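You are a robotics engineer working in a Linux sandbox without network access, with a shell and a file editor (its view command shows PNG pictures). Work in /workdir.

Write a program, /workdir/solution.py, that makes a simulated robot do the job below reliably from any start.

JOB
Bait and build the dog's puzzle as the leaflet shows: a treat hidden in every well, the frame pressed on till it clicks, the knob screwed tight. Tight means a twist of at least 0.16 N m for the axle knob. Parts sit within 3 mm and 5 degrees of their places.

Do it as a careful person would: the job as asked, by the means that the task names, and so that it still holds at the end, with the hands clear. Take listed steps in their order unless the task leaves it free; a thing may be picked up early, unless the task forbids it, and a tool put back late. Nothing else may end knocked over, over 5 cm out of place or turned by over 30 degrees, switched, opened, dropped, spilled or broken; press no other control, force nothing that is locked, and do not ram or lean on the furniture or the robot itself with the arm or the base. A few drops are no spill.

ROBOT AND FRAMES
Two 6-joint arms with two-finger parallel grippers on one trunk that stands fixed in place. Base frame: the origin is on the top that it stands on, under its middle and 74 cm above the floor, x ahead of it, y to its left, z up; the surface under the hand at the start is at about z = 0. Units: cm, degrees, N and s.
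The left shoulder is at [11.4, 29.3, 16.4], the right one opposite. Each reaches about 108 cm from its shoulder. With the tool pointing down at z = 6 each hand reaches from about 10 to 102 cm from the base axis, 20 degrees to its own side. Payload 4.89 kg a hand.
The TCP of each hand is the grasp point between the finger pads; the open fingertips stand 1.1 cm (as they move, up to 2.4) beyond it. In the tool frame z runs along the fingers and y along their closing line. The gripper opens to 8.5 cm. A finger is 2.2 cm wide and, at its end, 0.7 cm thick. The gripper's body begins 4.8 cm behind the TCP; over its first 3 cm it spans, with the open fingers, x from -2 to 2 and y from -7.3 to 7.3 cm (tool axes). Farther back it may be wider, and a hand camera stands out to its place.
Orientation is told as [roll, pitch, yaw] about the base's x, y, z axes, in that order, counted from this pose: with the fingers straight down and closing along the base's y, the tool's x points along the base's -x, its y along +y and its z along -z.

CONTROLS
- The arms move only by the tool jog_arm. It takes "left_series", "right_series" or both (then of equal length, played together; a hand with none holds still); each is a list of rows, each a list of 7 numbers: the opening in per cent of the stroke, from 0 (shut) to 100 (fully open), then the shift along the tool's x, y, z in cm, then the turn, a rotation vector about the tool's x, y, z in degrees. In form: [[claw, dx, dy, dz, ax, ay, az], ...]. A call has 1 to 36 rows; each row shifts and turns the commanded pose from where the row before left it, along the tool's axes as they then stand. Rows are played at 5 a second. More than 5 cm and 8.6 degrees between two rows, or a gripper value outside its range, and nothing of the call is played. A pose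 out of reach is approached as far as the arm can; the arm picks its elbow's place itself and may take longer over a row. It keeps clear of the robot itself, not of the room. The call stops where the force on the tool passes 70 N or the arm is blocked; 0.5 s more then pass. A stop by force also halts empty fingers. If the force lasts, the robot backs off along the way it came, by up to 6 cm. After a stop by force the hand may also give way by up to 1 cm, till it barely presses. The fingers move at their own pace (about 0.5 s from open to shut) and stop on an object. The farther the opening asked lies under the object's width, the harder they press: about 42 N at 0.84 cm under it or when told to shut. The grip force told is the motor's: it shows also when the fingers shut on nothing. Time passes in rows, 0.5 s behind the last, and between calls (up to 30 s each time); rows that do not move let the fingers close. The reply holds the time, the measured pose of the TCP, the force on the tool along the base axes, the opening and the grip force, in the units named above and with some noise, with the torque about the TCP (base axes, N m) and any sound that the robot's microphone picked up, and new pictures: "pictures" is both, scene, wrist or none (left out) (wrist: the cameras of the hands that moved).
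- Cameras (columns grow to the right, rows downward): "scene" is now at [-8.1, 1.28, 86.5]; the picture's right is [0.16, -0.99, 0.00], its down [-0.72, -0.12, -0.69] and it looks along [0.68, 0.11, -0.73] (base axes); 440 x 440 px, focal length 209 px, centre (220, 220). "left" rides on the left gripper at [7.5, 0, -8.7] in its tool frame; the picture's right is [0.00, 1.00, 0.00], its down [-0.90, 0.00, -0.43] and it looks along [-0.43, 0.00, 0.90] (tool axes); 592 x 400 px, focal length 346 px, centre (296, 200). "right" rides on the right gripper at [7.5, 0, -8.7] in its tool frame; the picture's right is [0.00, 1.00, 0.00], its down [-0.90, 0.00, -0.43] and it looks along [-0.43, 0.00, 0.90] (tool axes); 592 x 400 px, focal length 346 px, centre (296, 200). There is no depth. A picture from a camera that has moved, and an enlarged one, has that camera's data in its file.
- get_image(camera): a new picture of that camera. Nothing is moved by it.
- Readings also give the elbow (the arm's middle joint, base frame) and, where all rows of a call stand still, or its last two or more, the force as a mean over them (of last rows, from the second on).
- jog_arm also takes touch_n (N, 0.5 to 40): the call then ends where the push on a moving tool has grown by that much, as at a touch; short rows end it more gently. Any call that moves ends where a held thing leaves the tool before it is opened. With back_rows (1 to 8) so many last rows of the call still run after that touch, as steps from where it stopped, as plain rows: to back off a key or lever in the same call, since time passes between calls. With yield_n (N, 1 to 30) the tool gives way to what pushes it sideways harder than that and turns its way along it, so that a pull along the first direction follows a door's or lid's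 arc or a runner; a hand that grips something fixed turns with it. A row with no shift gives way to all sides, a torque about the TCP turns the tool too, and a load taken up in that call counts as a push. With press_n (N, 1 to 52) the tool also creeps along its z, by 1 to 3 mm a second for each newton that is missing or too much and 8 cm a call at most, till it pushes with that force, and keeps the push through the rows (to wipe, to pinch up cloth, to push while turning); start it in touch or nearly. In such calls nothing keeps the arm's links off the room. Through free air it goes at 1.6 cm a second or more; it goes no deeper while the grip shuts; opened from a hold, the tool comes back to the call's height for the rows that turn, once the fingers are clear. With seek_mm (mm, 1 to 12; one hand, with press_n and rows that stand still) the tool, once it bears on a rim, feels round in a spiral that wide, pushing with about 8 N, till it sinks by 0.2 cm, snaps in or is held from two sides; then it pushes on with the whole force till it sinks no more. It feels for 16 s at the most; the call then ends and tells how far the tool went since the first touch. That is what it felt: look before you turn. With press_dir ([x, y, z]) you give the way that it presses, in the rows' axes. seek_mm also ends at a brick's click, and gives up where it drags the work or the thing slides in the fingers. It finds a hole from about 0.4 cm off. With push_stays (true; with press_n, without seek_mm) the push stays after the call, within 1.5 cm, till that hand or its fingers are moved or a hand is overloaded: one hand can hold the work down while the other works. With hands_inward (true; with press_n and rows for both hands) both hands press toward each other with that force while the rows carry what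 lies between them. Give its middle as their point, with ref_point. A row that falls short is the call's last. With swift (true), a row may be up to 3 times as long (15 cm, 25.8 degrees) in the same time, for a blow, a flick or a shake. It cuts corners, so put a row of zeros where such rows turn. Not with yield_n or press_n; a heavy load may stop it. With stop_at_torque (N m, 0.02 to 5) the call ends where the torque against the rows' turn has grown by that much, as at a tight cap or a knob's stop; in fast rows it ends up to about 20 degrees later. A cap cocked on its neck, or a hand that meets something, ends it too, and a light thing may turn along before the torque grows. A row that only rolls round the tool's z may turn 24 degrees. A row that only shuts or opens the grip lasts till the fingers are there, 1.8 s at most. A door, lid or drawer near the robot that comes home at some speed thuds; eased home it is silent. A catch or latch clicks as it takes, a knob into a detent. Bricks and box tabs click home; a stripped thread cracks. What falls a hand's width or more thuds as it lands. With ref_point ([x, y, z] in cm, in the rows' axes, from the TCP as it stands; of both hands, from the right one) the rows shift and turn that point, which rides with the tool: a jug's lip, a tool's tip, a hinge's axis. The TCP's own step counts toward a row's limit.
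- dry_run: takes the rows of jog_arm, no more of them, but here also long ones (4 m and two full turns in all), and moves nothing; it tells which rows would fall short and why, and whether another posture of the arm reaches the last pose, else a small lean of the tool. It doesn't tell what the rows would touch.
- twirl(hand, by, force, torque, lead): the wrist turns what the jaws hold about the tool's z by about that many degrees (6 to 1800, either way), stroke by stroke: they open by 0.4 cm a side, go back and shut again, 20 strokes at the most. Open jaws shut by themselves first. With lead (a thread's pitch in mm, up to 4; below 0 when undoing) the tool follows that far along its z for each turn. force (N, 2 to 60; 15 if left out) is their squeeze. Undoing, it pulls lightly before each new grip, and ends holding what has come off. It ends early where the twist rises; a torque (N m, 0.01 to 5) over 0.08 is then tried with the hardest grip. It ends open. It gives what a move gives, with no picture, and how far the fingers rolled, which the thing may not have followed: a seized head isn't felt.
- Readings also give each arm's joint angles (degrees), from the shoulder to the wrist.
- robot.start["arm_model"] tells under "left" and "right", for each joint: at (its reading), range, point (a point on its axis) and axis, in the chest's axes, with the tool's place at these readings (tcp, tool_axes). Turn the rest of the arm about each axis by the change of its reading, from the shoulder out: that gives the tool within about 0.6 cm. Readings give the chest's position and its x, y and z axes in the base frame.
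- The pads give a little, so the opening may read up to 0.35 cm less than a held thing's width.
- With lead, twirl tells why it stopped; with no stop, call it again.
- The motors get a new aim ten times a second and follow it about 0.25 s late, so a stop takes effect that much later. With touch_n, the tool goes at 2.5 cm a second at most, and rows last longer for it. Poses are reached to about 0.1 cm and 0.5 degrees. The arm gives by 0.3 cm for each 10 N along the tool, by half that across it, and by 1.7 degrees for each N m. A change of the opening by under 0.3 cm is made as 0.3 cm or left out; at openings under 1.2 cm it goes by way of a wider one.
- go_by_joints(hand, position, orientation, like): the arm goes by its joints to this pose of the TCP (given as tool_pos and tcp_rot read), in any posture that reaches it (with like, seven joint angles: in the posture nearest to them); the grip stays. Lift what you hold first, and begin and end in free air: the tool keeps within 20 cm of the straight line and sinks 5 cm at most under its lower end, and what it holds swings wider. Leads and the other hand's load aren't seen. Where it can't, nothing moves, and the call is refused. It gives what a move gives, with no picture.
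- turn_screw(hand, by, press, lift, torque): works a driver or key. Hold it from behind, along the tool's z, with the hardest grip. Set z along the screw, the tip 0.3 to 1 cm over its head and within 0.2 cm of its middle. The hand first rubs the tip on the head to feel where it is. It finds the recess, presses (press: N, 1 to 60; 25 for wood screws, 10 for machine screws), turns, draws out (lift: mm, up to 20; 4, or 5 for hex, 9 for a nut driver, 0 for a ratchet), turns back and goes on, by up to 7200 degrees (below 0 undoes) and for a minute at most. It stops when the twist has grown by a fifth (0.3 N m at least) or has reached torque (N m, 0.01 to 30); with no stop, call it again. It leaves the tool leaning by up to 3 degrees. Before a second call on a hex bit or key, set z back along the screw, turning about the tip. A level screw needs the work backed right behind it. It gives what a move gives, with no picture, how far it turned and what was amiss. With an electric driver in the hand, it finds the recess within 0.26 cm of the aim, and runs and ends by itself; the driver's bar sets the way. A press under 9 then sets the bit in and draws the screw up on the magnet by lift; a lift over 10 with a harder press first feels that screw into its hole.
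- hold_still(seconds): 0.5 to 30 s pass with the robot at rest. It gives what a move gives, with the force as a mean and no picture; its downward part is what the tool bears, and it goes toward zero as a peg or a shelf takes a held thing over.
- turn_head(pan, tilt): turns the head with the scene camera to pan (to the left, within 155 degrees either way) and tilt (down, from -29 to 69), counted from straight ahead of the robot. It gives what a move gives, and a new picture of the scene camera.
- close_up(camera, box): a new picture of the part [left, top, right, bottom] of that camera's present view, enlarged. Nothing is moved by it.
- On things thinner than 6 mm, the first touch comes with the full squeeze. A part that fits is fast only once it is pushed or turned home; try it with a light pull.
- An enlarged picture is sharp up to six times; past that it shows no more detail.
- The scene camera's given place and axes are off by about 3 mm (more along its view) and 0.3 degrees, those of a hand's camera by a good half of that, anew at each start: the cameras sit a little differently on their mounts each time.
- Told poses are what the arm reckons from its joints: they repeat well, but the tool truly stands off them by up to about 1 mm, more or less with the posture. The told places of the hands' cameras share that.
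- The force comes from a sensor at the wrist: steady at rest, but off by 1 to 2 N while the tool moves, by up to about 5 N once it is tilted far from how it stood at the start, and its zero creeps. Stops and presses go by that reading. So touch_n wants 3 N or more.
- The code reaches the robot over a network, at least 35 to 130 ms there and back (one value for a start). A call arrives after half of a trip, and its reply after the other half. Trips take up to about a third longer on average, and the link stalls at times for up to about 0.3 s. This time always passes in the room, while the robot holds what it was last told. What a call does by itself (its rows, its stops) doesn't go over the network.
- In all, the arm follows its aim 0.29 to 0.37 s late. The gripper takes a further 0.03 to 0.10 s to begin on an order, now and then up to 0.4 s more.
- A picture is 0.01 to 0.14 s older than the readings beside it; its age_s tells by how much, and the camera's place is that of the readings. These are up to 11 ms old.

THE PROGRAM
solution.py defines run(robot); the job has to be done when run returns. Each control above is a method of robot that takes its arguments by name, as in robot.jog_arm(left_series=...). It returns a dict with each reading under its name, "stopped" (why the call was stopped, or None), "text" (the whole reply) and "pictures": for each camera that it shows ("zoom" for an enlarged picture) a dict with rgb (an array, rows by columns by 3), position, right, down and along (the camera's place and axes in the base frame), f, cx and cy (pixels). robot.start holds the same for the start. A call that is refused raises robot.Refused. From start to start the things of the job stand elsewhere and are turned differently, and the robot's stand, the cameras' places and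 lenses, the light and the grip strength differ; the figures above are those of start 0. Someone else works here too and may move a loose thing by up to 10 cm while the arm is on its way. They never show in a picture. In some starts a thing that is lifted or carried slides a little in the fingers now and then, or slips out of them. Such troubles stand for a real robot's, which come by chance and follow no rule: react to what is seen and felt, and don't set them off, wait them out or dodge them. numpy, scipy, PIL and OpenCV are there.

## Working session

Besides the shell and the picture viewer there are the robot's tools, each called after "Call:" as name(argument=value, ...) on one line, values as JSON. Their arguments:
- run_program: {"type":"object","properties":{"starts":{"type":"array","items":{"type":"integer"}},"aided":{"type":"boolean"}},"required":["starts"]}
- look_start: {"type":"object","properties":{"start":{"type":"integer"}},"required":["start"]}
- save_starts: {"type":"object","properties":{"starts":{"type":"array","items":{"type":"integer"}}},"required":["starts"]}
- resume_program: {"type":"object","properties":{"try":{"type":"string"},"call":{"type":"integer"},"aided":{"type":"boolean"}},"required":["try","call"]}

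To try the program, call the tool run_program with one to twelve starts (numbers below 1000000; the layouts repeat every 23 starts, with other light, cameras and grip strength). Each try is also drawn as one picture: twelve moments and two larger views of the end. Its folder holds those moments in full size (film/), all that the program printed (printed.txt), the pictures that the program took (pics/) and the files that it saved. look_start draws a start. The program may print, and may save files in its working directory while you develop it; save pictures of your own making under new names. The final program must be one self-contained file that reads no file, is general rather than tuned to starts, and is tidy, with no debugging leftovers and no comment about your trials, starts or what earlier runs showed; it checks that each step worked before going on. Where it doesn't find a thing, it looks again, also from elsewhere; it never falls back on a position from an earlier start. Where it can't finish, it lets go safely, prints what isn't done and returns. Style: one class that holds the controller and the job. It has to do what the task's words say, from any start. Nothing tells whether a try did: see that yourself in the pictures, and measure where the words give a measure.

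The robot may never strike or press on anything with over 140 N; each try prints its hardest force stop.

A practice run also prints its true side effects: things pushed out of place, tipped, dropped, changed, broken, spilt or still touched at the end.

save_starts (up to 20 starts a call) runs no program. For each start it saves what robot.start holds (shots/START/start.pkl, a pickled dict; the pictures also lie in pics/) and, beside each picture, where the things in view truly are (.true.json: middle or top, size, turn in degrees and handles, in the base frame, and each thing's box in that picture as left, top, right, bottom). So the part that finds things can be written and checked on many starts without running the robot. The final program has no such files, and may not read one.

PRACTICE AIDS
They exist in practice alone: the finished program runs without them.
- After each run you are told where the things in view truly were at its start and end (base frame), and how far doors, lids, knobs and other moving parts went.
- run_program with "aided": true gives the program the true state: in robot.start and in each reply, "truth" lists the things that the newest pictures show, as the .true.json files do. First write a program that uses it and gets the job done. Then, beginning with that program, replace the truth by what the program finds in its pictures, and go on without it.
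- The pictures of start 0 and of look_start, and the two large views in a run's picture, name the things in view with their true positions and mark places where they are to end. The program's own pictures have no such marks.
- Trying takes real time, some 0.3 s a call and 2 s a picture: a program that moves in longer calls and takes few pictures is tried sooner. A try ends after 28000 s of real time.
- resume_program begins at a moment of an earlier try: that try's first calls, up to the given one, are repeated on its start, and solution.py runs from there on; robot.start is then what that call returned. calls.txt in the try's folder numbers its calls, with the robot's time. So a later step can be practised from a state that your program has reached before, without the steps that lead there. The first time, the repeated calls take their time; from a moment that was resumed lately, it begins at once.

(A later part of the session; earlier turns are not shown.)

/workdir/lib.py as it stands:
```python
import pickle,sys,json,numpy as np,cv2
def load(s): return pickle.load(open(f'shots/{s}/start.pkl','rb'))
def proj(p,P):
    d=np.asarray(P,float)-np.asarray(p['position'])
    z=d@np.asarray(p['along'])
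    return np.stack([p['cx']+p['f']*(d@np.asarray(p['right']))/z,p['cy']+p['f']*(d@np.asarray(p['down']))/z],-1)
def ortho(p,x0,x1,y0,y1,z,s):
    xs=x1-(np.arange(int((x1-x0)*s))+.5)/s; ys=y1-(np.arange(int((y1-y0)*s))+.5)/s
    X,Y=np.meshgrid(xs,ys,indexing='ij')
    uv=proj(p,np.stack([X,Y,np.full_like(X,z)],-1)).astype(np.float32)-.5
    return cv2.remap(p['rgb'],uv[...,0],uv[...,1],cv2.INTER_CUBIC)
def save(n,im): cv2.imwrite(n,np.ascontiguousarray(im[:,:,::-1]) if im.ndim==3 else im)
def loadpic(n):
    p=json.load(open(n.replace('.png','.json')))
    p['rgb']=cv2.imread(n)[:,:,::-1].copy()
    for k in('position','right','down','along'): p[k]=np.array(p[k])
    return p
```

```bash
cd /workdir && ls && cat src/a_head.py
```

```text
base_x.py
cal.pkl
easels.pkl
grid.py
lib.py
meas.py
mont.py
pics
runs
shots
solution.py
src
start0
t1.py
t2.py
t3.py
"""Baits and builds the dog's puzzle in the order of its leaflet.

Lengths are in cm, angles in degrees, poses are 4 x 4 matrices in the robot's base frame.
Every part is found by its colour, measured by fitting its outline to pictures, and
measured again in the hand and in its place.
"""
from itertools import product

import cv2
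import numpy as np
from scipy.optimize import least_squares
from scipy.spatial.transform import Rotation

UP = np.array([0.0, 0.0, 1.0])
FINGERS_DOWN = np.diag([-1.0, 1.0, -1.0, 1.0])


def shift(x=0.0, y=0.0, z=0.0):
    pose = np.eye(4)
    pose[:3, 3] = x, y, z
    return pose


def turn(x=0.0, y=0.0, z=0.0):
    """The turn by a rotation vector."""
    pose = np.eye(4)
    pose[:3, :3] = cv2.Rodrigues(np.radians([x, y, z]))[0]
    return pose


def inverse(pose):
    return np.linalg.inv(pose)


def carry(pose, points):
    return np.asarray(points, float) @ pose[:3, :3].T + pose[:3, 3]


def turned_about(pose, point, rotation):
    return shift(*point) @ turn(*rotation) @ shift(*-np.asarray(point)) @ pose


def rotation_of(pose):
    return Rotation.from_matrix(pose[:3, :3]).as_rotvec(degrees=True)


def swing(start, end):
    """The rotation vector of the shortest turn from one direction to another."""
    axis = np.cross(start, end)
    size = np.linalg.norm(axis)
    return np.degrees(np.arctan2(size, np.dot(start, end))) * axis / max(size, 1e-12)


def angle_between(one, other):
    return np.linalg.norm(swing(one, other))


def tilt_of(pose):
    return np.degrees(np.arccos(np.clip(pose[2, 2], -1, 1)))


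def yaw_of(pose):
    return np.degrees(np.arctan2(pose[1, 0] - pose[0, 1], pose[0, 0] + pose[1, 1]))


def wrap(angle, period=360.0):
    return (angle + period / 2) % period - period / 2


def circle(radius, z, x=0.0, y=0.0, count=32):
    angles = np.linspace(0, 2 * np.pi, count, endpoint=False)
    return np.c_[x + radius * np.cos(angles), y + radius * np.sin(angles), np.full(count, z)]


def oblong(half_x, half_y, radius, z):
    points = carry(turn(z=0.1), circle(radius, z))
    points[:, :2] += np.sign(points[:, :2]) * [half_x - radius, half_y - radius]
    return points


def lobes(radius, z):
    return circle(radius * (1 + 0.04 * np.cos(np.arange(64) * np.pi / 4)), z, count=64)


def lathe(*profile, section=circle):
    return np.vstack([section(radius, z) for radius, z in profile])


def prism(outline, height):
    return np.vstack([outline, outline + height * UP])


def swivel(height):
    return prism(np.vstack([circle(1.6, 0, x=-3.5), circle(2.4, 0, x=3.3)]), height)


# Places on the puzzle's base, from the middle of its top face.
AXLE, PIN_HOLE, SWIVEL_WELL = (-5.2, -9.0), (-1.7, -9.0), (1.6, -9.0)
SLIDER_WELLS = [(-5.0, 0.0), (5.0, 0.0)]
CONE_WELLS = [(5.8, 8.2), (0.0, 10.8), (-5.8, 8.2)]
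MAT_TOP, BASE_TOP, RAIL_HEIGHT, AXLE_HEIGHT = 1.0, 3.2, 0.8, 7.2
MAT_HALF, BASE_HALF = (17.0, 43.5), (9.5, 14.5)
EASEL_HALF, EASEL_HEIGHT, EASEL_LEAN, EASEL_DEPTH = 21.0, 26.3, 14.8, 18.3

# A shape is made of convex pieces, listed from the top down, and of rims: sharp edges that
# show from above. Its origin is the middle of its underside.
PIECES = {
    "treat": [lathe((1.15, 0), (1.3, 0.15), (1.3, 1.05), (1.15, 1.2))],
    "slider": [lathe((0.8, 0.7), (0.8, 2.55), (0.55, 2.8)), prism(oblong(2.4, 2.2, 0.4, 0), 0.7)],
    "frame": [prism(oblong(9.0, 2.9, 0.5, 0), 0.9)],
    "cone": [lathe((1.1, 2.7), (1.1, 4.3), (0.8, 4.6)),
             lathe((2.1, 0), (2.2, 0.1), (2.2, 0.6), (1.9, 1.5), (1.1, 2.7))],
    "orange cup": [swivel(2.0)],
    "yellow cup": [swivel(2.0)],
    "lid": [swivel(1.0)],
    "ring": [lathe((1.4, 0), (1.4, 0.8))],
    "knob": [lathe((1.4, 0), (1.635, 0.3), (1.635, 1.8), (1.35, 2.2), section=lobes)],
    "pin": [lathe((0.9, 6.0), (0.9, 7.9), (0.6, 8.2)), lathe((0.25, 0), (0.4, 0.25), (0.4, 6.0))],
    "holder": [lathe((1.4, 0), (1.4, 2.2))],
    "base": [prism(oblong(*BASE_HALF, 2.5, -2.2), 2.2)],
    "mat": [oblong(*MAT_HALF, 0.6, 0)],
    "easel": [np.array([(x, y, z) for x, z in ((0, 0.4), (-EASEL_LEAN, EASEL_HEIGHT))
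                        for y in (-EASEL_HALF, EASEL_HALF)]),
              np.array([(x, y, 0.2) for x in (-1, -EASEL_DEPTH)
                        for y in (-EASEL_HALF, EASEL_HALF)])],
}
CUP_RIMS = [circle(0.645, 2, x=-3.5), circle(0.44, 2), circle(1.65, 2, x=3.3)]
RIMS = {
    "treat": [circle(1.15, 1.2)],
    "frame": [oblong(7.0, 1.7, 0.5, 0.9), circle(0.36, 0.9, x=8.3), circle(0.36, 0.9, x=-8.3)],
    "orange cup": CUP_RIMS,
    "yellow cup": CUP_RIMS,
    "lid": [circle(0.645, 1, x=-3.5), circle(0.44, 1)],
    "ring": [circle(0.63, 0.69)],
    "knob": [lobes(1.35, 2.2)],
    "base": ([circle(1.65, 0, *well) for well in SLIDER_WELLS + [SWIVEL_WELL]]
             + [circle(2.27, 0, *well) for well in CONE_WELLS] + [circle(0.46, 0, *PIN_HOLE)]),
}
```

```bash
cd /workdir && cat src/c_vision.py && cat t1.py
```

```text
    # ------------------------------------------------------------------ pictures

    @staticmethod
    def project(view, points):
        seen = carry(view["to_camera"], points)
        return view["centre"] + view["f"] * seen[..., :2] / np.maximum(seen[..., 2:], 0.5)

    @staticmethod
    def sample(image, pixels):
        maps = (pixels.reshape(len(pixels), -1, 2) - 0.5).astype(np.float32)
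        values = cv2.remap(image, maps, None, cv2.INTER_LINEAR)
        return values.reshape(pixels.shape[:-1] + image.shape[2:])

    def paint(self, mask, view, points, value):
        hull = cv2.convexHull(self.project(view, points).astype(np.float32))
        cv2.fillConvexPoly(mask, np.round(hull - 0.5).astype(np.int32), value)

    def develop(self, picture, camera):
        """A view: the picture's redness, yellowness and brightness, and its true camera pose."""
        told = shift(*picture["position"])
        told[:3, :3] = np.c_[picture["right"], picture["down"], picture["along"]]
        pose = told @ self.mount[camera]
        light = np.log(cv2.GaussianBlur(picture["rgb"].astype(np.float32), (0, 0), 0.8) + 8)
        red, green, blue = np.moveaxis(light - self.grey[camera], -1, 0).astype(np.float32)
        view = {"told": told, "pose": pose, "to_camera": inverse(pose), "light": light,
                "f": picture["f"], "centre": np.array([picture["cx"], picture["cy"]]),
                "colour": np.dstack([red - green, green - blue, green])}
        free = np.zeros(green.shape, np.float32)
        free[1:-1, 1:-1] = 1
        if camera != "scene":
            tool = self.tool(camera)
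            for middle, half in self.hand_boxes(self.now[camera + "_width"] + 0.1)[:4]:
                self.paint(free, view, carry(tool, middle + (half + 0.15) * CORNERS), 0)
        view["free"] = cv2.erode(free, np.ones((5, 5)))
        return view

    def balance(self, view, camera):
        """Takes the mat as the grey by which this camera's colours are judged."""
        grid = np.array(list(product(range(-15, 16), range(-42, 43), [0])), float)
        pixels = self.project(view, carry(self.mat, grid[np.abs(grid[:, 1]) > 17]))
        seen = self.sample(view["free"], pixels) > 0.5
        self.grey[camera] = np.median(self.sample(view["light"], pixels)[seen], axis=0)

    @staticmethod
    def likeness(kind, colour):
        """How much each colour is that of the part, from 0 to 1."""
        red, yellow, bright = np.moveaxis(colour, -1, 0)

        def ramp(value, none, full):
            return np.clip((value - none) / (full - none), 0, 1)

        if kind == "treat":
            return (ramp(red + yellow, 0.6, 1.0) * ramp(red - 0.3 * yellow, 0.0, 0.08)
                    * ramp(red - 0.8 * yellow, 0.06, -0.02))
        if kind == "slider":
            return ramp(red, 0.0, 0.14) * ramp(yellow, -0.08, -0.28)
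        if kind == "cone":
            return ramp(red, 0.0, -0.12) * ramp(yellow, -0.05, -0.2)
        if kind == "frame":
            return ramp(red, -0.08, -0.25) * ramp(np.abs(yellow) + 0.45 * red, 0.05, -0.03)
        if kind == "lid":
            return ramp(red, -0.04, -0.18) * ramp(yellow + 0.45 * red, -0.03, 0.07)
        if kind == "yellow cup":
            return ramp(yellow - 2.2 * red, 0.15, 0.35) * ramp(red, -0.15, -0.08)
        if kind == "orange cup":
            return ramp(red - 0.65 * yellow, -0.01, 0.06) * ramp(yellow - 0.25 * red, 0.03, 0.1)
        if kind == "pin":
            return ramp(red - 1.6 * np.abs(yellow), 0.15, 0.35)
        plain = ramp(np.abs(red) + np.abs(yellow), 0.42, 0.25)
        if kind == "knob":
            return plain * ramp(bright, 0.35, -0.9)
        return plain * ramp(bright, 0.2, 0.5)

    # ------------------------------------------------------------------ outlines

    def edges(self, kind, pose, view):
        """Points on the part's visible edges: (places, picture normals, is on the outline)."""
        loops = []
        for piece in PIECES[kind]:
            points = carry(pose, piece)
            pixels = self.project(view, points)
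            order = cv2.convexHull(pixels.astype(np.float32), returnPoints=False)[:, 0]
            loops.append((points[order], pixels[order]))
        outlines = len(loops)
        sight = view["pose"][:3, 3] - pose[:3, 3]
        if sight @ pose[:3, 2] > 0.3 * np.linalg.norm(sight):
            rims = [carry(pose, rim) for rim in RIMS.get(kind, [])]
            loops += [(rim, self.project(view, rim)) for rim in rims]
        sides = []
        for points, pixels in loops:
            run = np.r_[pixels[1:], pixels[:1]] - pixels
            length = np.hypot(*run.T) + 1e-9
            sides.append((length, run[:, ::-1] * [1, -1] / length[:, None]))
        spacing = max(sum(length.sum() for length, _ in sides) / 240, 2.0)
        found = []
        for index, ((points, _), (length, normals)) in enumerate(zip(loops, sides)):
            along = np.interp(np.arange(0, length.sum(), spacing), np.r_[0, length.cumsum()],
                              np.arange(len(length) + 1))
            side, share = along.astype(int) % len(length), (along % 1)[:, None]
            places = points[side] * (1 - share) + points[(side + 1) % len(points)] * share
            pixels, shown = self.project(view, places), np.ones(len(places), bool)
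            for other in range(outlines if index < outlines else outlines - 1):
                if other != index:
                    walls = sides[other][1]
                    shown &= (pixels @ walls.T - (loops[other][1] * walls).sum(1)).max(1) > 1
            found.append((places[shown], normals[side][shown],
                          np.full(shown.sum(), index < outlines)))
        return [np.concatenate(column) for column in zip(*found)]

    def match(self, kind, pose, view, reach):
        """Looks across each edge, up to `reach` cm, for the edge in the picture.

        Gives the edge points, their normals, how far off the picture's edges are (pixels)
        and how distinct they are (0 to 1).
        """
        places, normals, outer = self.edges(kind, pose, view)
        pixels = self.project(view, places)
        span = max(reach * view["f"] / np.linalg.norm(places.mean(0) - view["pose"][:3, 3]), 2.5)
        seen = self.sample(view["free"], pixels) > 0.5
        if seen.sum() < 8:
            return places[:0], normals[:0], np.zeros(0), np.zeros(0)
        places, normals, outer, pixels = places[seen], normals[seen], outer[seen], pixels[seen]
        step = max(span / 12, 1.0)
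        count = int(span / step) + 2
        offsets = np.arange(-count, count + 1) * step
        line = pixels[:, None] + offsets[None, :, None] * normals[:, None]
        aside = (normals[:, ::-1] * [1.5, -1.5])[:, None]
        colour = sum(self.sample(view["colour"], line + k * aside) for k in (-1, 0, 1)) / 3
        change = colour[:, 2:] - colour[:, :-2]
        strength = np.linalg.norm(change * [1, 1, 0.6], axis=-1)
        if kind in COLOURED:
            like = self.likeness(kind, colour)
            leaving = np.clip(like[:, :-2] - like[:, 2:], -0.1, 0.3)
            strength *= np.where(outer[:, None], 0.5 + 5 * leaving, 1)
        free = self.sample(view["free"], line) > 0.5
        strength *= free[:, 2:] & free[:, :-2]
        before, here, after = strength[:, :-2], strength[:, 1:-1], strength[:, 2:]
        nearness = np.exp(-(offsets[2:-2] / span) ** 2)
        merit = ((here >= before) & (here > after)) * np.sqrt(here) * nearness
        best = np.arange(len(places)), merit.argmax(1)
        before, here, after = before[best], here[best], after[best]
        peak = np.clip((after - before) / np.maximum(4 * here - 2 * (before + after), 1e-6), -1, 1)
        distinct = (merit[best] > 0) * here ** 2 / (here ** 2 + 0.04 ** 2)
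        return places, normals, offsets[2:-2][best[1]] + peak * step, distinct

    def fit(self, kind, guess, views, slack, reaches=(0.8, 0.5, 0.3, 0.2, 0.12, 0.08, 0.05),
            axes=np.eye(3)):
        """Moves a guessed pose till the part's edges lie on those in the views.

        `slack` is how far the guess may be off: three shifts and three turns along `axes`.
        """
        pose, moved = guess, np.zeros(6)
        slack = np.r_[slack[:3], np.radians(slack[3:])]
        for reach in reaches:
            middle = self.middle(kind, pose)
            normal, pull = np.eye(6), -moved
            for view in views:
                places, normals, off, weight = self.match(kind, pose, view, reach)
                seen = carry(view["to_camera"], places)
                way = np.c_[normals, -(normals * seen[:, :2]).sum(1) / seen[:, 2]]
                way = way @ view["pose"][:3, :3].T
                rows = np.c_[way @ axes, np.cross(places - middle, way) @ axes] * slack
                pixel = seen[:, 2] / view["f"]
                spread = np.maximum(0.4 * reach, 0.7 * pixel)
                weight = weight / (spread ** 2 + (off * pixel) ** 2) / 4
                normal += rows.T @ (rows * weight[:, None])
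                pull += rows.T @ (off * pixel * weight)
            step = np.linalg.solve(normal, pull)
            moved += step
            step = step * slack
            pose = shift(*axes @ step[:3]) @ turned_about(pose, middle, np.degrees(axes @ step[3:]))
        return pose

    def agreement(self, kind, pose, views):
        """The share of the part's edges that the views show where this pose has them."""
        shares = []
        for view in views:
            places, _, off, distinct = self.match(kind, pose, view, 0.1)
            if not len(places):
                return 0.0
            scale = view["f"] / np.linalg.norm(places.mean(0) - view["pose"][:3, 3])
            shares.append(np.mean(distinct * np.exp(-(off / max(0.045 * scale, 1.3)) ** 2)))
        return float(np.mean(shares))

    def best_fit(self, kind, guesses, views, slack):
        """The best of the fits from several guesses, and its agreement."""
        rough = [self.fit(kind, guess, views, slack, (1.2, 0.8, 0.5, 0.3, 0.2))
                 for guess in guesses]
        rough.sort(key=lambda pose: -self.agreement(kind, pose, views))
        fine = [self.fit(kind, pose, views, slack, (0.3, 0.2, 0.2, 0.12, 0.12, 0.08, 0.05))
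                for pose in rough[:5]]
        scores = [self.agreement(kind, pose, views) for pose in fine]
        return fine[int(np.argmax(scores))], max(scores)

    @staticmethod
    def middle(kind, pose):
        return carry(pose, UP * PIECES[kind][0][:, 2].max() / 2)

from lib import *
import time
src=open('src/a_head.py').read()+'''
CORNERS=np.array(list(product((-1,1),repeat=3)))
COLOURED={"treat","slider","frame","cone","orange cup","yellow cup","lid","pin"}
class V:
    def __init__(s): s.mount={c:np.eye(4) for c in('left','right','scene')}; s.grey={c:np.log([101,99,92.]) for c in s.mount}
    def tool(s,h):
        T=shift(*s.now[h+'_tool_pos']); T[:3,:3]=Rotation.from_euler('xyz',s.now[h+'_tcp_rot'],degrees=True).as_matrix(); return T@FINGERS_DOWN
    def hand_boxes(s,w): return [(np.array([0,k*(w/2+.35),1.1-1.9]),np.array([1.1,.35,1.9])) for k in(-1,1)]
'''+open('src/c_vision.py').read()
exec(src)
np.set_printoptions(suppress=True,precision=2,linewidth=170)
def draw(v,im,kind,pose,view,k=1,col=(255,0,0)):
    for u in v.project(view,v.edges(kind,pose,view)[0]): cv2.circle(im,tuple(int(a*k) for a in u),0 if k<=1 else 1,col,-1)
    return im
if __name__=='__main__':
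    ims=[];E={}
    for s in range(23):
        v=V(); p=load(s)['pictures']['scene']; view=v.develop(p,'scene'); t=time.time()
        pose,sc=v.best_fit('easel',[shift(x,y)@turn(z=a) for x in(26,29,32) for y in range(-2,20,3) for a in(-5,0,5)],[view],np.array([5,5,0,0,0,10.]))
        print(s,pose[:2,3],round(yaw_of(pose),1),round(sc,2),end=' | '); E[s]=pose
        im=draw(v,cv2.resize(p['rgb'],None,fx=2,fy=2),'easel',pose,view,2); u=(2*v.project(view,carry(pose,[-8,3,0]))).astype(int); ims.append(im[u[1]-70:u[1]+70,u[0]-170:u[0]+170])
    ims+=[ims[0]*0]*2
    save('pics/z.png',np.vstack([np.hstack(ims[i:i+5]) for i in range(0,25,5)])); pickle.dump(E,open('easels.pkl','wb'))
```

```bash
cd /workdir && cat t3.py && cat t2.py && cat base_x.py && cat lib.py && cat solution.py
```

```text
from t1 import *
def calib(v,h,pics,base):
    for it in range(3):
        M=[]
        for p in pics:
            v.now=p['read']; view=v.develop(p,h)
            pose=v.fit('base',base,[view],np.array([1,1,.3,.3,.3,2.]))
            pl,n,off,w=v.match('base',pose,view,.1)
            M.append((view,carry(inverse(pose),pl),n,(v.project(view,pl)*n).sum(1)+off,w))
        def un(q): return shift(*q[:3])@turn(*q[3:6]),base@shift(*q[6:8])@turn(z=q[8])
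        def res(q,split=False):
            m,b=un(q); o=[]
            for view,pl,n,t,w in M: o.append(w*((v.project(dict(view,to_camera=inverse(view['told']@m)),carry(b,pl))*n).sum(1)-t))
            return o if split else np.concatenate(o+[q[:6]*2])
        q=least_squares(res,np.zeros(9),loss='cauchy',f_scale=.5).x; R=res(q,1); v.mount[h],base=un(q)
    return q,base,M,R
if __name__=='__main__':
  CAL={}; A=[]
  for s in (1,3,12,14,19,21):
    D=pickle.load(open(f'runs/009_start{s}/data.pkl','rb')); v=V(); v.mat=shift(*D['B']+[3,0,1])
    for h in('left','right'):
        pics=[p for k,p in D['cal'] if k==h]; v.now=pics[0]['read']; v.balance(v.develop(pics[0],h),h)
        q,b,M,R=calib(v,h,pics[1:],shift(*D['B']+[0,0,3.2]))
        print(s,h,q[:6],b[:2,3]-D['B'][:2],round(yaw_of(b),2),np.array([np.median(abs(r)) for r in R]), (inverse(v.tool(h))@M[-1][0]['told']@v.mount[h])[:3,3])
        CAL[s,h]=(v.mount[h],v.grey[h],b)
        for (view,pl,n,t,w),r in zip(M,R): A.append(np.c_[pl,-r*carry(view['to_camera'],carry(b,pl))[:,2]/view['f']])
  pickle.dump(CAL,open('cal.pkl','wb')); A=np.vstack(A)
  for n,m in dict(x=(abs(A[:,0])>9.49),y=abs(A[:,1])>14.49,c=(abs(A[:,0])>8.4)&(abs(A[:,1])>13.4),sw=np.hypot(A[:,0]-1.6,A[:,1]+9)<2,cw=(A[:,1]>5)&(A[:,1]<13.5)&(abs(A[:,0])<8.3)).items():
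      print(n,[(k.sum(),np.percentile(A[k,3],[25,50,75])) for k in (m&(A[:,2]>-.1),m&(A[:,2]<-2)) if k.any()])
  for c in SLIDER_WELLS+CONE_WELLS+[SWIVEL_WELL,PIN_HOLE]:
      d=A[:,:2]-c; r=np.hypot(*d.T); k=(abs(r-(2.27 if c in CONE_WELLS else .46 if c==PIN_HOLE else 1.65))<.03)&(abs(A[:,3])<.12); print(c,np.linalg.lstsq(np.c_[d[k]/r[k,None],np.ones(k.sum())],A[k,3],rcond=None)[0].round(3).tolist())
from t1 import *
E=pickle.load(open('easels.pkl','rb'))
def links(hand,tcp,z=-UP):
    side=1 if hand=='right' else -1; B=np.array([6,-42*side,16.4]); W=tcp-24.2*z-B
    az=np.arctan2(W[1],W[0])-side*np.arcsin(13.4/np.hypot(*W[:2])); f=np.array([np.cos(az),np.sin(az),0]); n=side*np.cross(UP,f)
    a=np.cross(n,z);a/=np.linalg.norm(a)*np.sign(a@f); P=W-10*a; r,h=P@f,P[2]; d=np.hypot(r,h)
    el=np.arctan2(h,r)+np.arccos(np.clip((42.5**2+d*d-39.2**2)/85/d,-1,1)); u=f*np.cos(el)+UP*np.sin(el); S=B+13.8*n
    return [(B,B+16.5*n,6.2),(S,S+42.5*u,5.3),(B+W,B+P-1.5*a,4.2),(B+P,B+P-14*n,4.2)]
u,v=np.meshgrid(np.linspace(0,1,21),np.linspace(-21,21,43)); pts=np.c_[-14.8*u.ravel()-.4,v.ravel(),26.3*u.ravel()]
fin=np.array([(-18.3+3.3*t,y,25*t) for t in np.linspace(0,1,20) for y in(-12.6,12.6)]); pts=np.r_[pts,fin]
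def clear(hand,tcp,P):
    o=[]
    for A,B,r in links(hand,np.array(tcp,float)):
        d=B-A;t=np.clip((P-A)@d/(d@d),0,1); o.append(np.linalg.norm(P-A-t[:,None]*d,axis=1).min()-r)
    return min(o)
for s in range(23):
    T={}
    for h in('scene','left','right'):
        for t in json.load(open(f'shots/{s}/pics/000_{h}.true.json'))['things']: T[tuple(t['centre'])]=t
    pin=[t for t in T.values() if t['name']=='lock pin']; B=np.array(pin[0]['centre'])+[-5.5,23.5,-5.1] if pin else np.array([50,-2,0.])
    L=[(*c[:2],3.5) for c in T if c[1]>B[1]-3]; R=[(*c[:2],3.5) for c in T if c[1]<B[1]-3]
    work=[('left',p) for p in L]+[('right',p) for p in R]; put=[('left',B+[1.6,-9,6]),('left',B+[5,0,6]),('right',B+[0,0,6])]
    out=[]
    for y in (E[s][1,3],max(E[s][1,3]-4,0),4,2,0):
        e=E[s].copy(); e[1,3]=y; P=carry(e,pts); out.append((min(clear(h,p,P) for h,p in work),min(clear(h,p,P) for h,p in put)))
    P=carry(E[s],pts)
    print(s,B[:2],E[s][:2,3].round(1),'n<0:',sum(clear(h,p,P)<0 for h,p in work),'start %.1f'%clear('left',load(s)['left_tool_pos'],P),*np.round(out,1))
import numpy as np
from scipy.spatial.transform import Rotation as Rot
R0=np.diag([-1.,1,-1])
def ori(roll=0,pitch=0,yaw=0): return Rot.from_euler('xyz',[roll,pitch,yaw],degrees=True).as_matrix()@R0
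class X:
    def __init__(s,robot):
        s.r=robot; s.st=dict(robot.start); s.claw={h:min(100,s.st[h+'_width']/.085) for h in('left','right')}
    def call(s,name,**k):
        r=getattr(s.r,name)(**k); s.st.update(r); return r
    def pose(s,h): return np.array(s.st[h+'_tool_pos']),ori(*s.st[h+'_tcp_rot'])
    def move(s,h,p=None,R=None,w=None,step=4,**k):
        p0,Rs=s.pose(h)
        p=p0 if p is None else np.array(p,float); R=Rs if R is None else R
        if w is not None: s.claw[h]=min(100,w/.085)
        rv=Rot.from_matrix(Rs.T@R).as_rotvec(degrees=True)
        n=int(max(1,np.ceil(np.linalg.norm(p-p0)/step),np.ceil(np.linalg.norm(rv)/8)))
        rows=[];Rc=Rs
        for i in range(n):
            rows.append([s.claw[h],*map(float,Rc.T@(p-p0)/n),*map(float,rv/n)]); Rc=Rc@Rot.from_rotvec(rv/n,degrees=True).as_matrix()
        for i in range(0,n,36):
            r=s.call('jog_arm',**{h+'_series':rows[i:i+36]},**k)
            if r['stopped']: break
        print(h,np.round(p,2),'->',r[h+'_tool_pos'],r[h+'_tcp_rot'],r[h+'_contact_force'],r[h+'_width'],r[h+'_finger_force'],r['stopped'])
        return r
    def cam(s,h):
        p,R=s.pose(h)
        return dict(position=p+R@[7.5,0,-8.7],right=R@[0,1,0],down=R@[-.903,0,-.43],along=R@[-.43,0,.903],f=s.r.start['pictures'][h]['f'] if h in s.r.start['pictures'] else 346,cx=296,cy=200)
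    def zoom(s,h,P,rad):
        c=s.cam(h); d=np.array(P)-c['position']; z=d@c['along']
        u,v=296+c['f']*(d@c['right'])/z,200+c['f']*(d@c['down'])/z; q=rad*c['f']/z
        return s.r.close_up(camera=h,box=[int(max(0,u-q)),int(max(0,v-q)),int(min(592,u+q)),int(min(400,v+q))])
    def aim(s,h,P,dist,R):
        s.move(h,np.array(P)-dist*(R@[-.43,0,.903])-R@[7.5,0,-8.7],R)
import pickle,sys,json,numpy as np,cv2
def load(s): return pickle.load(open(f'shots/{s}/start.pkl','rb'))
def proj(p,P):
    d=np.asarray(P,float)-np.asarray(p['position'])
    z=d@np.asarray(p['along'])
    return np.stack([p['cx']+p['f']*(d@np.asarray(p['right']))/z,p['cy']+p['f']*(d@np.asarray(p['down']))/z],-1)
def ortho(p,x0,x1,y0,y1,z,s):
    xs=x1-(np.arange(int((x1-x0)*s))+.5)/s; ys=y1-(np.arange(int((y1-y0)*s))+.5)/s
    X,Y=np.meshgrid(xs,ys,indexing='ij')
    uv=proj(p,np.stack([X,Y,np.full_like(X,z)],-1)).astype(np.float32)-.5
    return cv2.remap(p['rgb'],uv[...,0],uv[...,1],cv2.INTER_CUBIC)
def save(n,im): cv2.imwrite(n,np.ascontiguousarray(im[:,:,::-1]) if im.ndim==3 else im)
def loadpic(n):
    p=json.load(open(n.replace('.png','.json')))
    p['rgb']=cv2.imread(n)[:,:,::-1].copy()
    for k in('position','right','down','along'): p[k]=np.array(p[k])
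    return p
import numpy as np
from scipy.spatial.transform import Rotation as Rot
R0=np.diag([-1.,1,-1])
def ori(roll=0,pitch=0,yaw=0): return Rot.from_euler('xyz',[roll,pitch,yaw],degrees=True).as_matrix()@R0
class X:
    def __init__(s,robot):
        s.r=robot; s.st=dict(robot.start); s.claw={h:min(100,s.st[h+'_width']/.085) for h in('left','right')}
    def call(s,name,**k):
        r=getattr(s.r,name)(**k); s.st.update(r); return r
    def pose(s,h): return np.array(s.st[h+'_tool_pos']),ori(*s.st[h+'_tcp_rot'])
    def move(s,h,p=None,R=None,w=None,step=4,**k):
        p0,Rs=s.pose(h)
        p=p0 if p is None else np.array(p,float); R=Rs if R is None else R
        if w is not None: s.claw[h]=min(100,w/.085)
        rv=Rot.from_matrix(Rs.T@R).as_rotvec(degrees=True)
        n=int(max(1,np.ceil(np.linalg.norm(p-p0)/step),np.ceil(np.linalg.norm(rv)/8)))
        rows=[];Rc=Rs
        for i in range(n):
            rows.append([s.claw[h],*map(float,Rc.T@(p-p0)/n),*map(float,rv/n)]); Rc=Rc@Rot.from_rotvec(rv/n,degrees=True).as_matrix()
        for i in range(0,n,36):
            r=s.call('jog_arm',**{h+'_series':rows[i:i+36]},**k)
            if r['stopped']: break
        print(h,np.round(p,2),'->',r[h+'_tool_pos'],r[h+'_tcp_rot'],r[h+'_contact_force'],r[h+'_width'],r[h+'_finger_force'],r['stopped'])
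        return r
    def cam(s,h):
        p,R=s.pose(h)
        return dict(position=p+R@[7.5,0,-8.7],right=R@[0,1,0],down=R@[-.903,0,-.43],along=R@[-.43,0,.903],f=s.r.start['pictures'][h]['f'] if h in s.r.start['pictures'] else 346,cx=296,cy=200)
    def zoom(s,h,P,rad):
        c=s.cam(h); d=np.array(P)-c['position']; z=d@c['along']
        u,v=296+c['f']*(d@c['right'])/z,200+c['f']*(d@c['down'])/z; q=rad*c['f']/z
        return s.r.close_up(camera=h,box=[int(max(0,u-q)),int(max(0,v-q)),int(min(592,u+q)),int(min(400,v+q))])
    def aim(s,h,P,dist,R):
        s.move(h,np.array(P)-dist*(R@[-.43,0,.903])-R@[7.5,0,-8.7],R)
import json,io,contextlib,time,pickle
def run(robot):
  with contextlib.redirect_stdout(open('log.txt','w',buffering=1)):
    x=X(robot); D={'cal':[],'parts':[],'scene':[]}; T={}
    def keep(r,cam):
        for t in r['truth']: T[tuple(t['centre'])]=t
        p=r['pictures'][cam]; p['read']={k:v for k,v in x.st.items() if k.startswith(('left','right'))}; return p
    x.move('left',[42,62,32],ori()); x.move('right',[42,-55,32],ori())
    p=keep(robot.get_image(camera='scene'),'scene'); D['scene'].append(p)
    def proj(P):
        d=np.array(P)-p['position']; z=d@p['along']
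        return np.array([p['cx']+p['f']*(d@p['right'])/z,p['cy']+p['f']*(d@p['down'])/z])
    pin=[t for t in T.values() if t['name']=='lock pin']
    B=np.array(pin[0]['centre'])+[-5.5,23.5,-5.1]
    for dy in (34,0,-34):
        uv=np.array([proj(B+[a,dy+b,0]) for a in(-26,26) for b in (-22,22)])
        D['scene'].append(keep(robot.close_up(camera='scene',box=[int(v) for v in (*uv.min(0),*uv.max(0))]),'zoom'))
    robot.turn_head(pan=0,tilt=-25)
    for h,sg in(('right',-1),('left',1)):
        for yaw,z,dy in ((0,30,30),(0,26,0),(-90,22,0),(0,14,4),(90,22,0)):
            x.move(h,B+[0,dy*sg,z],ori(0,0,yaw)); r=x.call('jog_arm',**{h+'_series':[[100,0,0,0,0,0,0]]},pictures='wrist'); D['cal'].append((h,keep(r,h)))
        seen=set()
        for t in list(T.values()):
            c=np.array(t['centre'])
            if (c[1]-B[1]+10)*sg<0 or max(t['size'])>18.5 or c[2]<0 or abs(c[1]-B[1])>55 or c[0]>75: continue
            if t['foot_top_z'][0]>.9 and t['name'] in seen and 'cup' not in t['name']: continue
            seen.add(t['name'])
            x.move(h,[c[0],c[1],17],ori()); r=x.call('jog_arm',**{h+'_series':[[100,0,0,0,0,0,0]]},pictures='wrist')
            v=[keep(r,h),keep(x.zoom(h,c,max(t['size'])/2+1.2),'zoom')]
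            x.move(h,[c[0],c[1],max(10,t['foot_top_z'][1]+4)],ori()); x.call('hold_still',seconds=.5)
            v.append(keep(x.zoom(h,c,max(t['size'])/2+1.2),'zoom'))
            D['parts'].append((h,t,v))
            x.move(h,[c[0],c[1],17],ori())
        x.move(h,[45,B[1]+sg*40,32],ori())
    D['T']=T;D['B']=B
    pickle.dump(D,open('data.pkl','wb'))
```

View /workdir/start0/pics/000_scene.png

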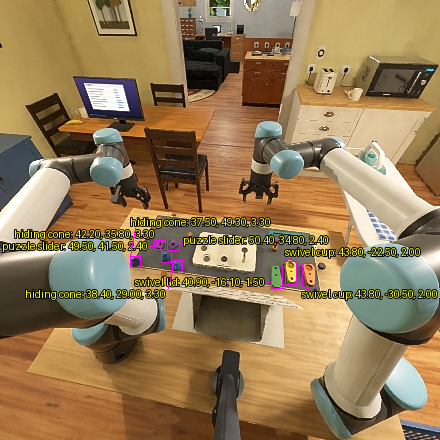

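```bash
cd /workdir && ls runs runs/009_start1 runs/009_start1/pics | head -120; cat grid.py; cat shots/0/pics/000_scene.true.json | head -c 3000
```

```text
runs:
002_start0
004_start22
005_start22
006_start0
006_start11
006_start7
007_start11
008_start11
009_start1
009_start12
009_start14
009_start19
009_start21
009_start3

runs/009_start1:
calls.txt
data.pkl
film
film.png
log.txt
pics
printed.txt
solution.py

runs/009_start1/pics:
000_left.json
000_left.png
000_right.json
000_right.png
000_scene.json
000_scene.png
004_scene.json
004_scene.png
005_zoom.json
005_zoom.png
006_zoom.json
006_zoom.png
007_zoom.json
007_zoom.png
008_scene.json
008_scene.png
010_right.json
010_right.png
013_right.json
013_right.png
015_right.json
015_right.png
018_right.json
018_right.png
021_right.json
021_right.png
023_right.json
023_right.png
025_zoom.json
025_zoom.png
028_zoom.json
028_zoom.png
031_right.json
031_right.png
033_zoom.json
033_zoom.png
036_zoom.json
036_zoom.png
039_right.json
039_right.png
041_zoom.json
041_zoom.png
044_zoom.json
044_zoom.png
047_right.json
047_right.png
049_zoom.json
049_zoom.png
052_zoom.json
052_zoom.png
056_right.json
056_right.png
057_zoom.json
057_zoom.png
060_zoom.json
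060_zoom.png
065_left.json
065_left.png
068_left.json
068_left.png
070_left.json
070_left.png
073_left.json
073_left.png
076_left.json
076_left.png
078_left.json
078_left.png
080_zoom.json
080_zoom.png
083_zoom.json
083_zoom.png
087_left.json
087_left.png
088_zoom.json
088_zoom.png
091_zoom.json
091_zoom.png
095_left.json
095_left.png
096_zoom.json
096_zoom.png
099_zoom.json
099_zoom.png
103_left.json
103_left.png
104_zoom.json
104_zoom.png
107_zoom.json
107_zoom.png
111_left.json
111_left.png
112_zoom.json
import sys,cv2,numpy as np
out,cols,W=sys.argv[1],int(sys.argv[2]),int(sys.argv[3]); fs=sys.argv[4:]
ims=[]
for f in fs:
    im=cv2.imread(f); k=W/im.shape[1]; im=cv2.resize(im,None,fx=k,fy=k,interpolation=cv2.INTER_CUBIC if k>1 else cv2.INTER_AREA)
    cv2.putText(im,'/'.join(f.split('/')[-3::2])[-28:],(3,14),0,.45,(0,0,255),1); ims.append(im)
rows=[]
for i in range(0,len(ims),cols):
    r=ims[i:i+cols]; H=max(a.shape[0] for a in r); c=np.zeros((H,W*cols,3),np.uint8)
    for j,a in enumerate(r): c[:a.shape[0],j*W:j*W+a.shape[1]]=a[:,:W]
    rows.append(c)
cv2.imwrite(out,np.vstack(rows))
{"time_s": 0.0, "things": [{"name": "swivel cup", "centre": [43.8, -30.5, 2.0], "size": [4.8, 10.8, 2.0], "yaw": 90.0, "tilt": 0, "foot_top_z": [1.0, 3.0], "box": [302, 263, 315, 287]}, {"name": "swivel cup", "centre": [43.8, -22.5, 2.0], "size": [4.8, 10.8, 2.0], "yaw": 90.0, "tilt": 0, "foot_top_z": [1.0, 3.0], "box": [285, 261, 296, 284]}, {"name": "swivel lid", "centre": [40.9, -16.1, 1.5], "size": [4.8, 10.8, 1.0], "yaw": -87.0, "tilt": 0, "foot_top_z": [1.0, 2.0], "box": [271, 265, 282, 288]}, {"name": "spacer ring", "centre": [60.1, -35.6, 1.1], "size": [2.8, 2.8, 0.8], "yaw": -61.0, "tilt": 37, "foot_top_z": [-0.4, 2.5]}, {"name": "lock pin", "centre": [55.5, -15.5, 5.1], "size":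 [1.8, 1.8, 8.2], "yaw": 90.0, "tilt": 0, "foot_top_z": [1.0, 9.2]}, {"name": "puzzle slider", "centre": [50.4, 34.8, 2.4], "size": [4.4, 4.8, 2.8], "yaw": -125.0, "tilt": 0, "foot_top_z": [1.0, 3.8], "box": [167, 239, 179, 250]}, {"name": "puzzle slider", "centre": [49.5, 41.5, 2.4], "size": [4.4, 4.8, 2.8], "yaw": 90.0, "tilt": 0, "foot_top_z": [1.0, 3.8], "box": [154, 240, 165, 249]}, {"name": "hiding cone", "centre": [38.4, 29.0, 3.3], "size": [4.4, 4.4, 4.6], "yaw": -175.0, "tilt": 0, "foot_top_z": [1.0, 5.6], "box": [172, 260, 182, 271]}, {"name": "hiding cone", "centre": [42.2, 35.8, 3.3], "size": [4.4, 4.4, 4.6], "yaw": 124.0, "tilt": 0, "foot_top_z": [1.0, 5.6], "box": [161, 251, 171, 262]}, {"name": "hiding cone", "centre": [37.5, 49.3, 3.3], "size": [4.4, 4.4, 4.6], "yaw": 175.0, "tilt": 0, "foot_top_z": [1.0, 5.6], "box": [130, 256, 140, 267]}, {"name": "round dog treat", "centre": [57.8, 28.0, 1.6], "size": [2.6, 2.6, 1.2], "yaw": 90.0, "tilt": 0, "foot_top_z": [1.0, 2.2]}, {"name": "round dog treat", "centre": [59.6, 48.0, 1.6], "size": [2.6, 2.6, 1.2], "yaw": 103.0, "tilt": 0, "foot_top_z": [1.0, 2.2]}, {"name": "round dog treat", "centre": [52.4, 49.1, 1.6], "size": [2.6, 2.6, 1.2], "yaw": -140.0, "tilt": 0, "foot_top_z": [1.0, 2.2]}, {"name": "round dog treat", "centre": [70.9, 41.3, 1.1], "size": [2.6, 2.6, 1.2], "yaw": 7.0, "tilt": 32, "foot_top_z": [-0.1, 2.4]}, {"name": "round dog treat", "centre": [63.8, 34.3, 1.6], "size": [2.6, 2.6, 1.2], "yaw": 90.0, "tilt": 0, "foot_top_z": [1.0, 2.2]}, {"name": "round dog treat", "centre": [64.4, 40.3, 1.6], "size": [2.6, 2.6, 1.2], "yaw": 90.0, "tilt": 0, "foot_top_z": [1.0, 2.2]}]}
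```

```bash
cd /workdir && cat > t4.py <<'E'
from lib import *
rows=[]
for s in (1,3,12):
    D=pickle.load(open(f'runs/009_start{s}/data.pkl','rb'))
    rows.append(np.hstack([D['cal'][5][1]['rgb'],D['cal'][1][1]['rgb'],D['cal'][0][1]['rgb']]))
save('pics/ov1.png',np.vstack(rows))
rows=[]
for s in (14,19,21):
    D=pickle.load(open(f'runs/009_start{s}/data.pkl','rb'))
    rows.append(np.hstack([D['cal'][5][1]['rgb'],D['cal'][1][1]['rgb'],D['cal'][0][1]['rgb']]))
save('pics/ov2.png',np.vstack(rows))
E
python3 t4.py
```

```text
(no output)
```

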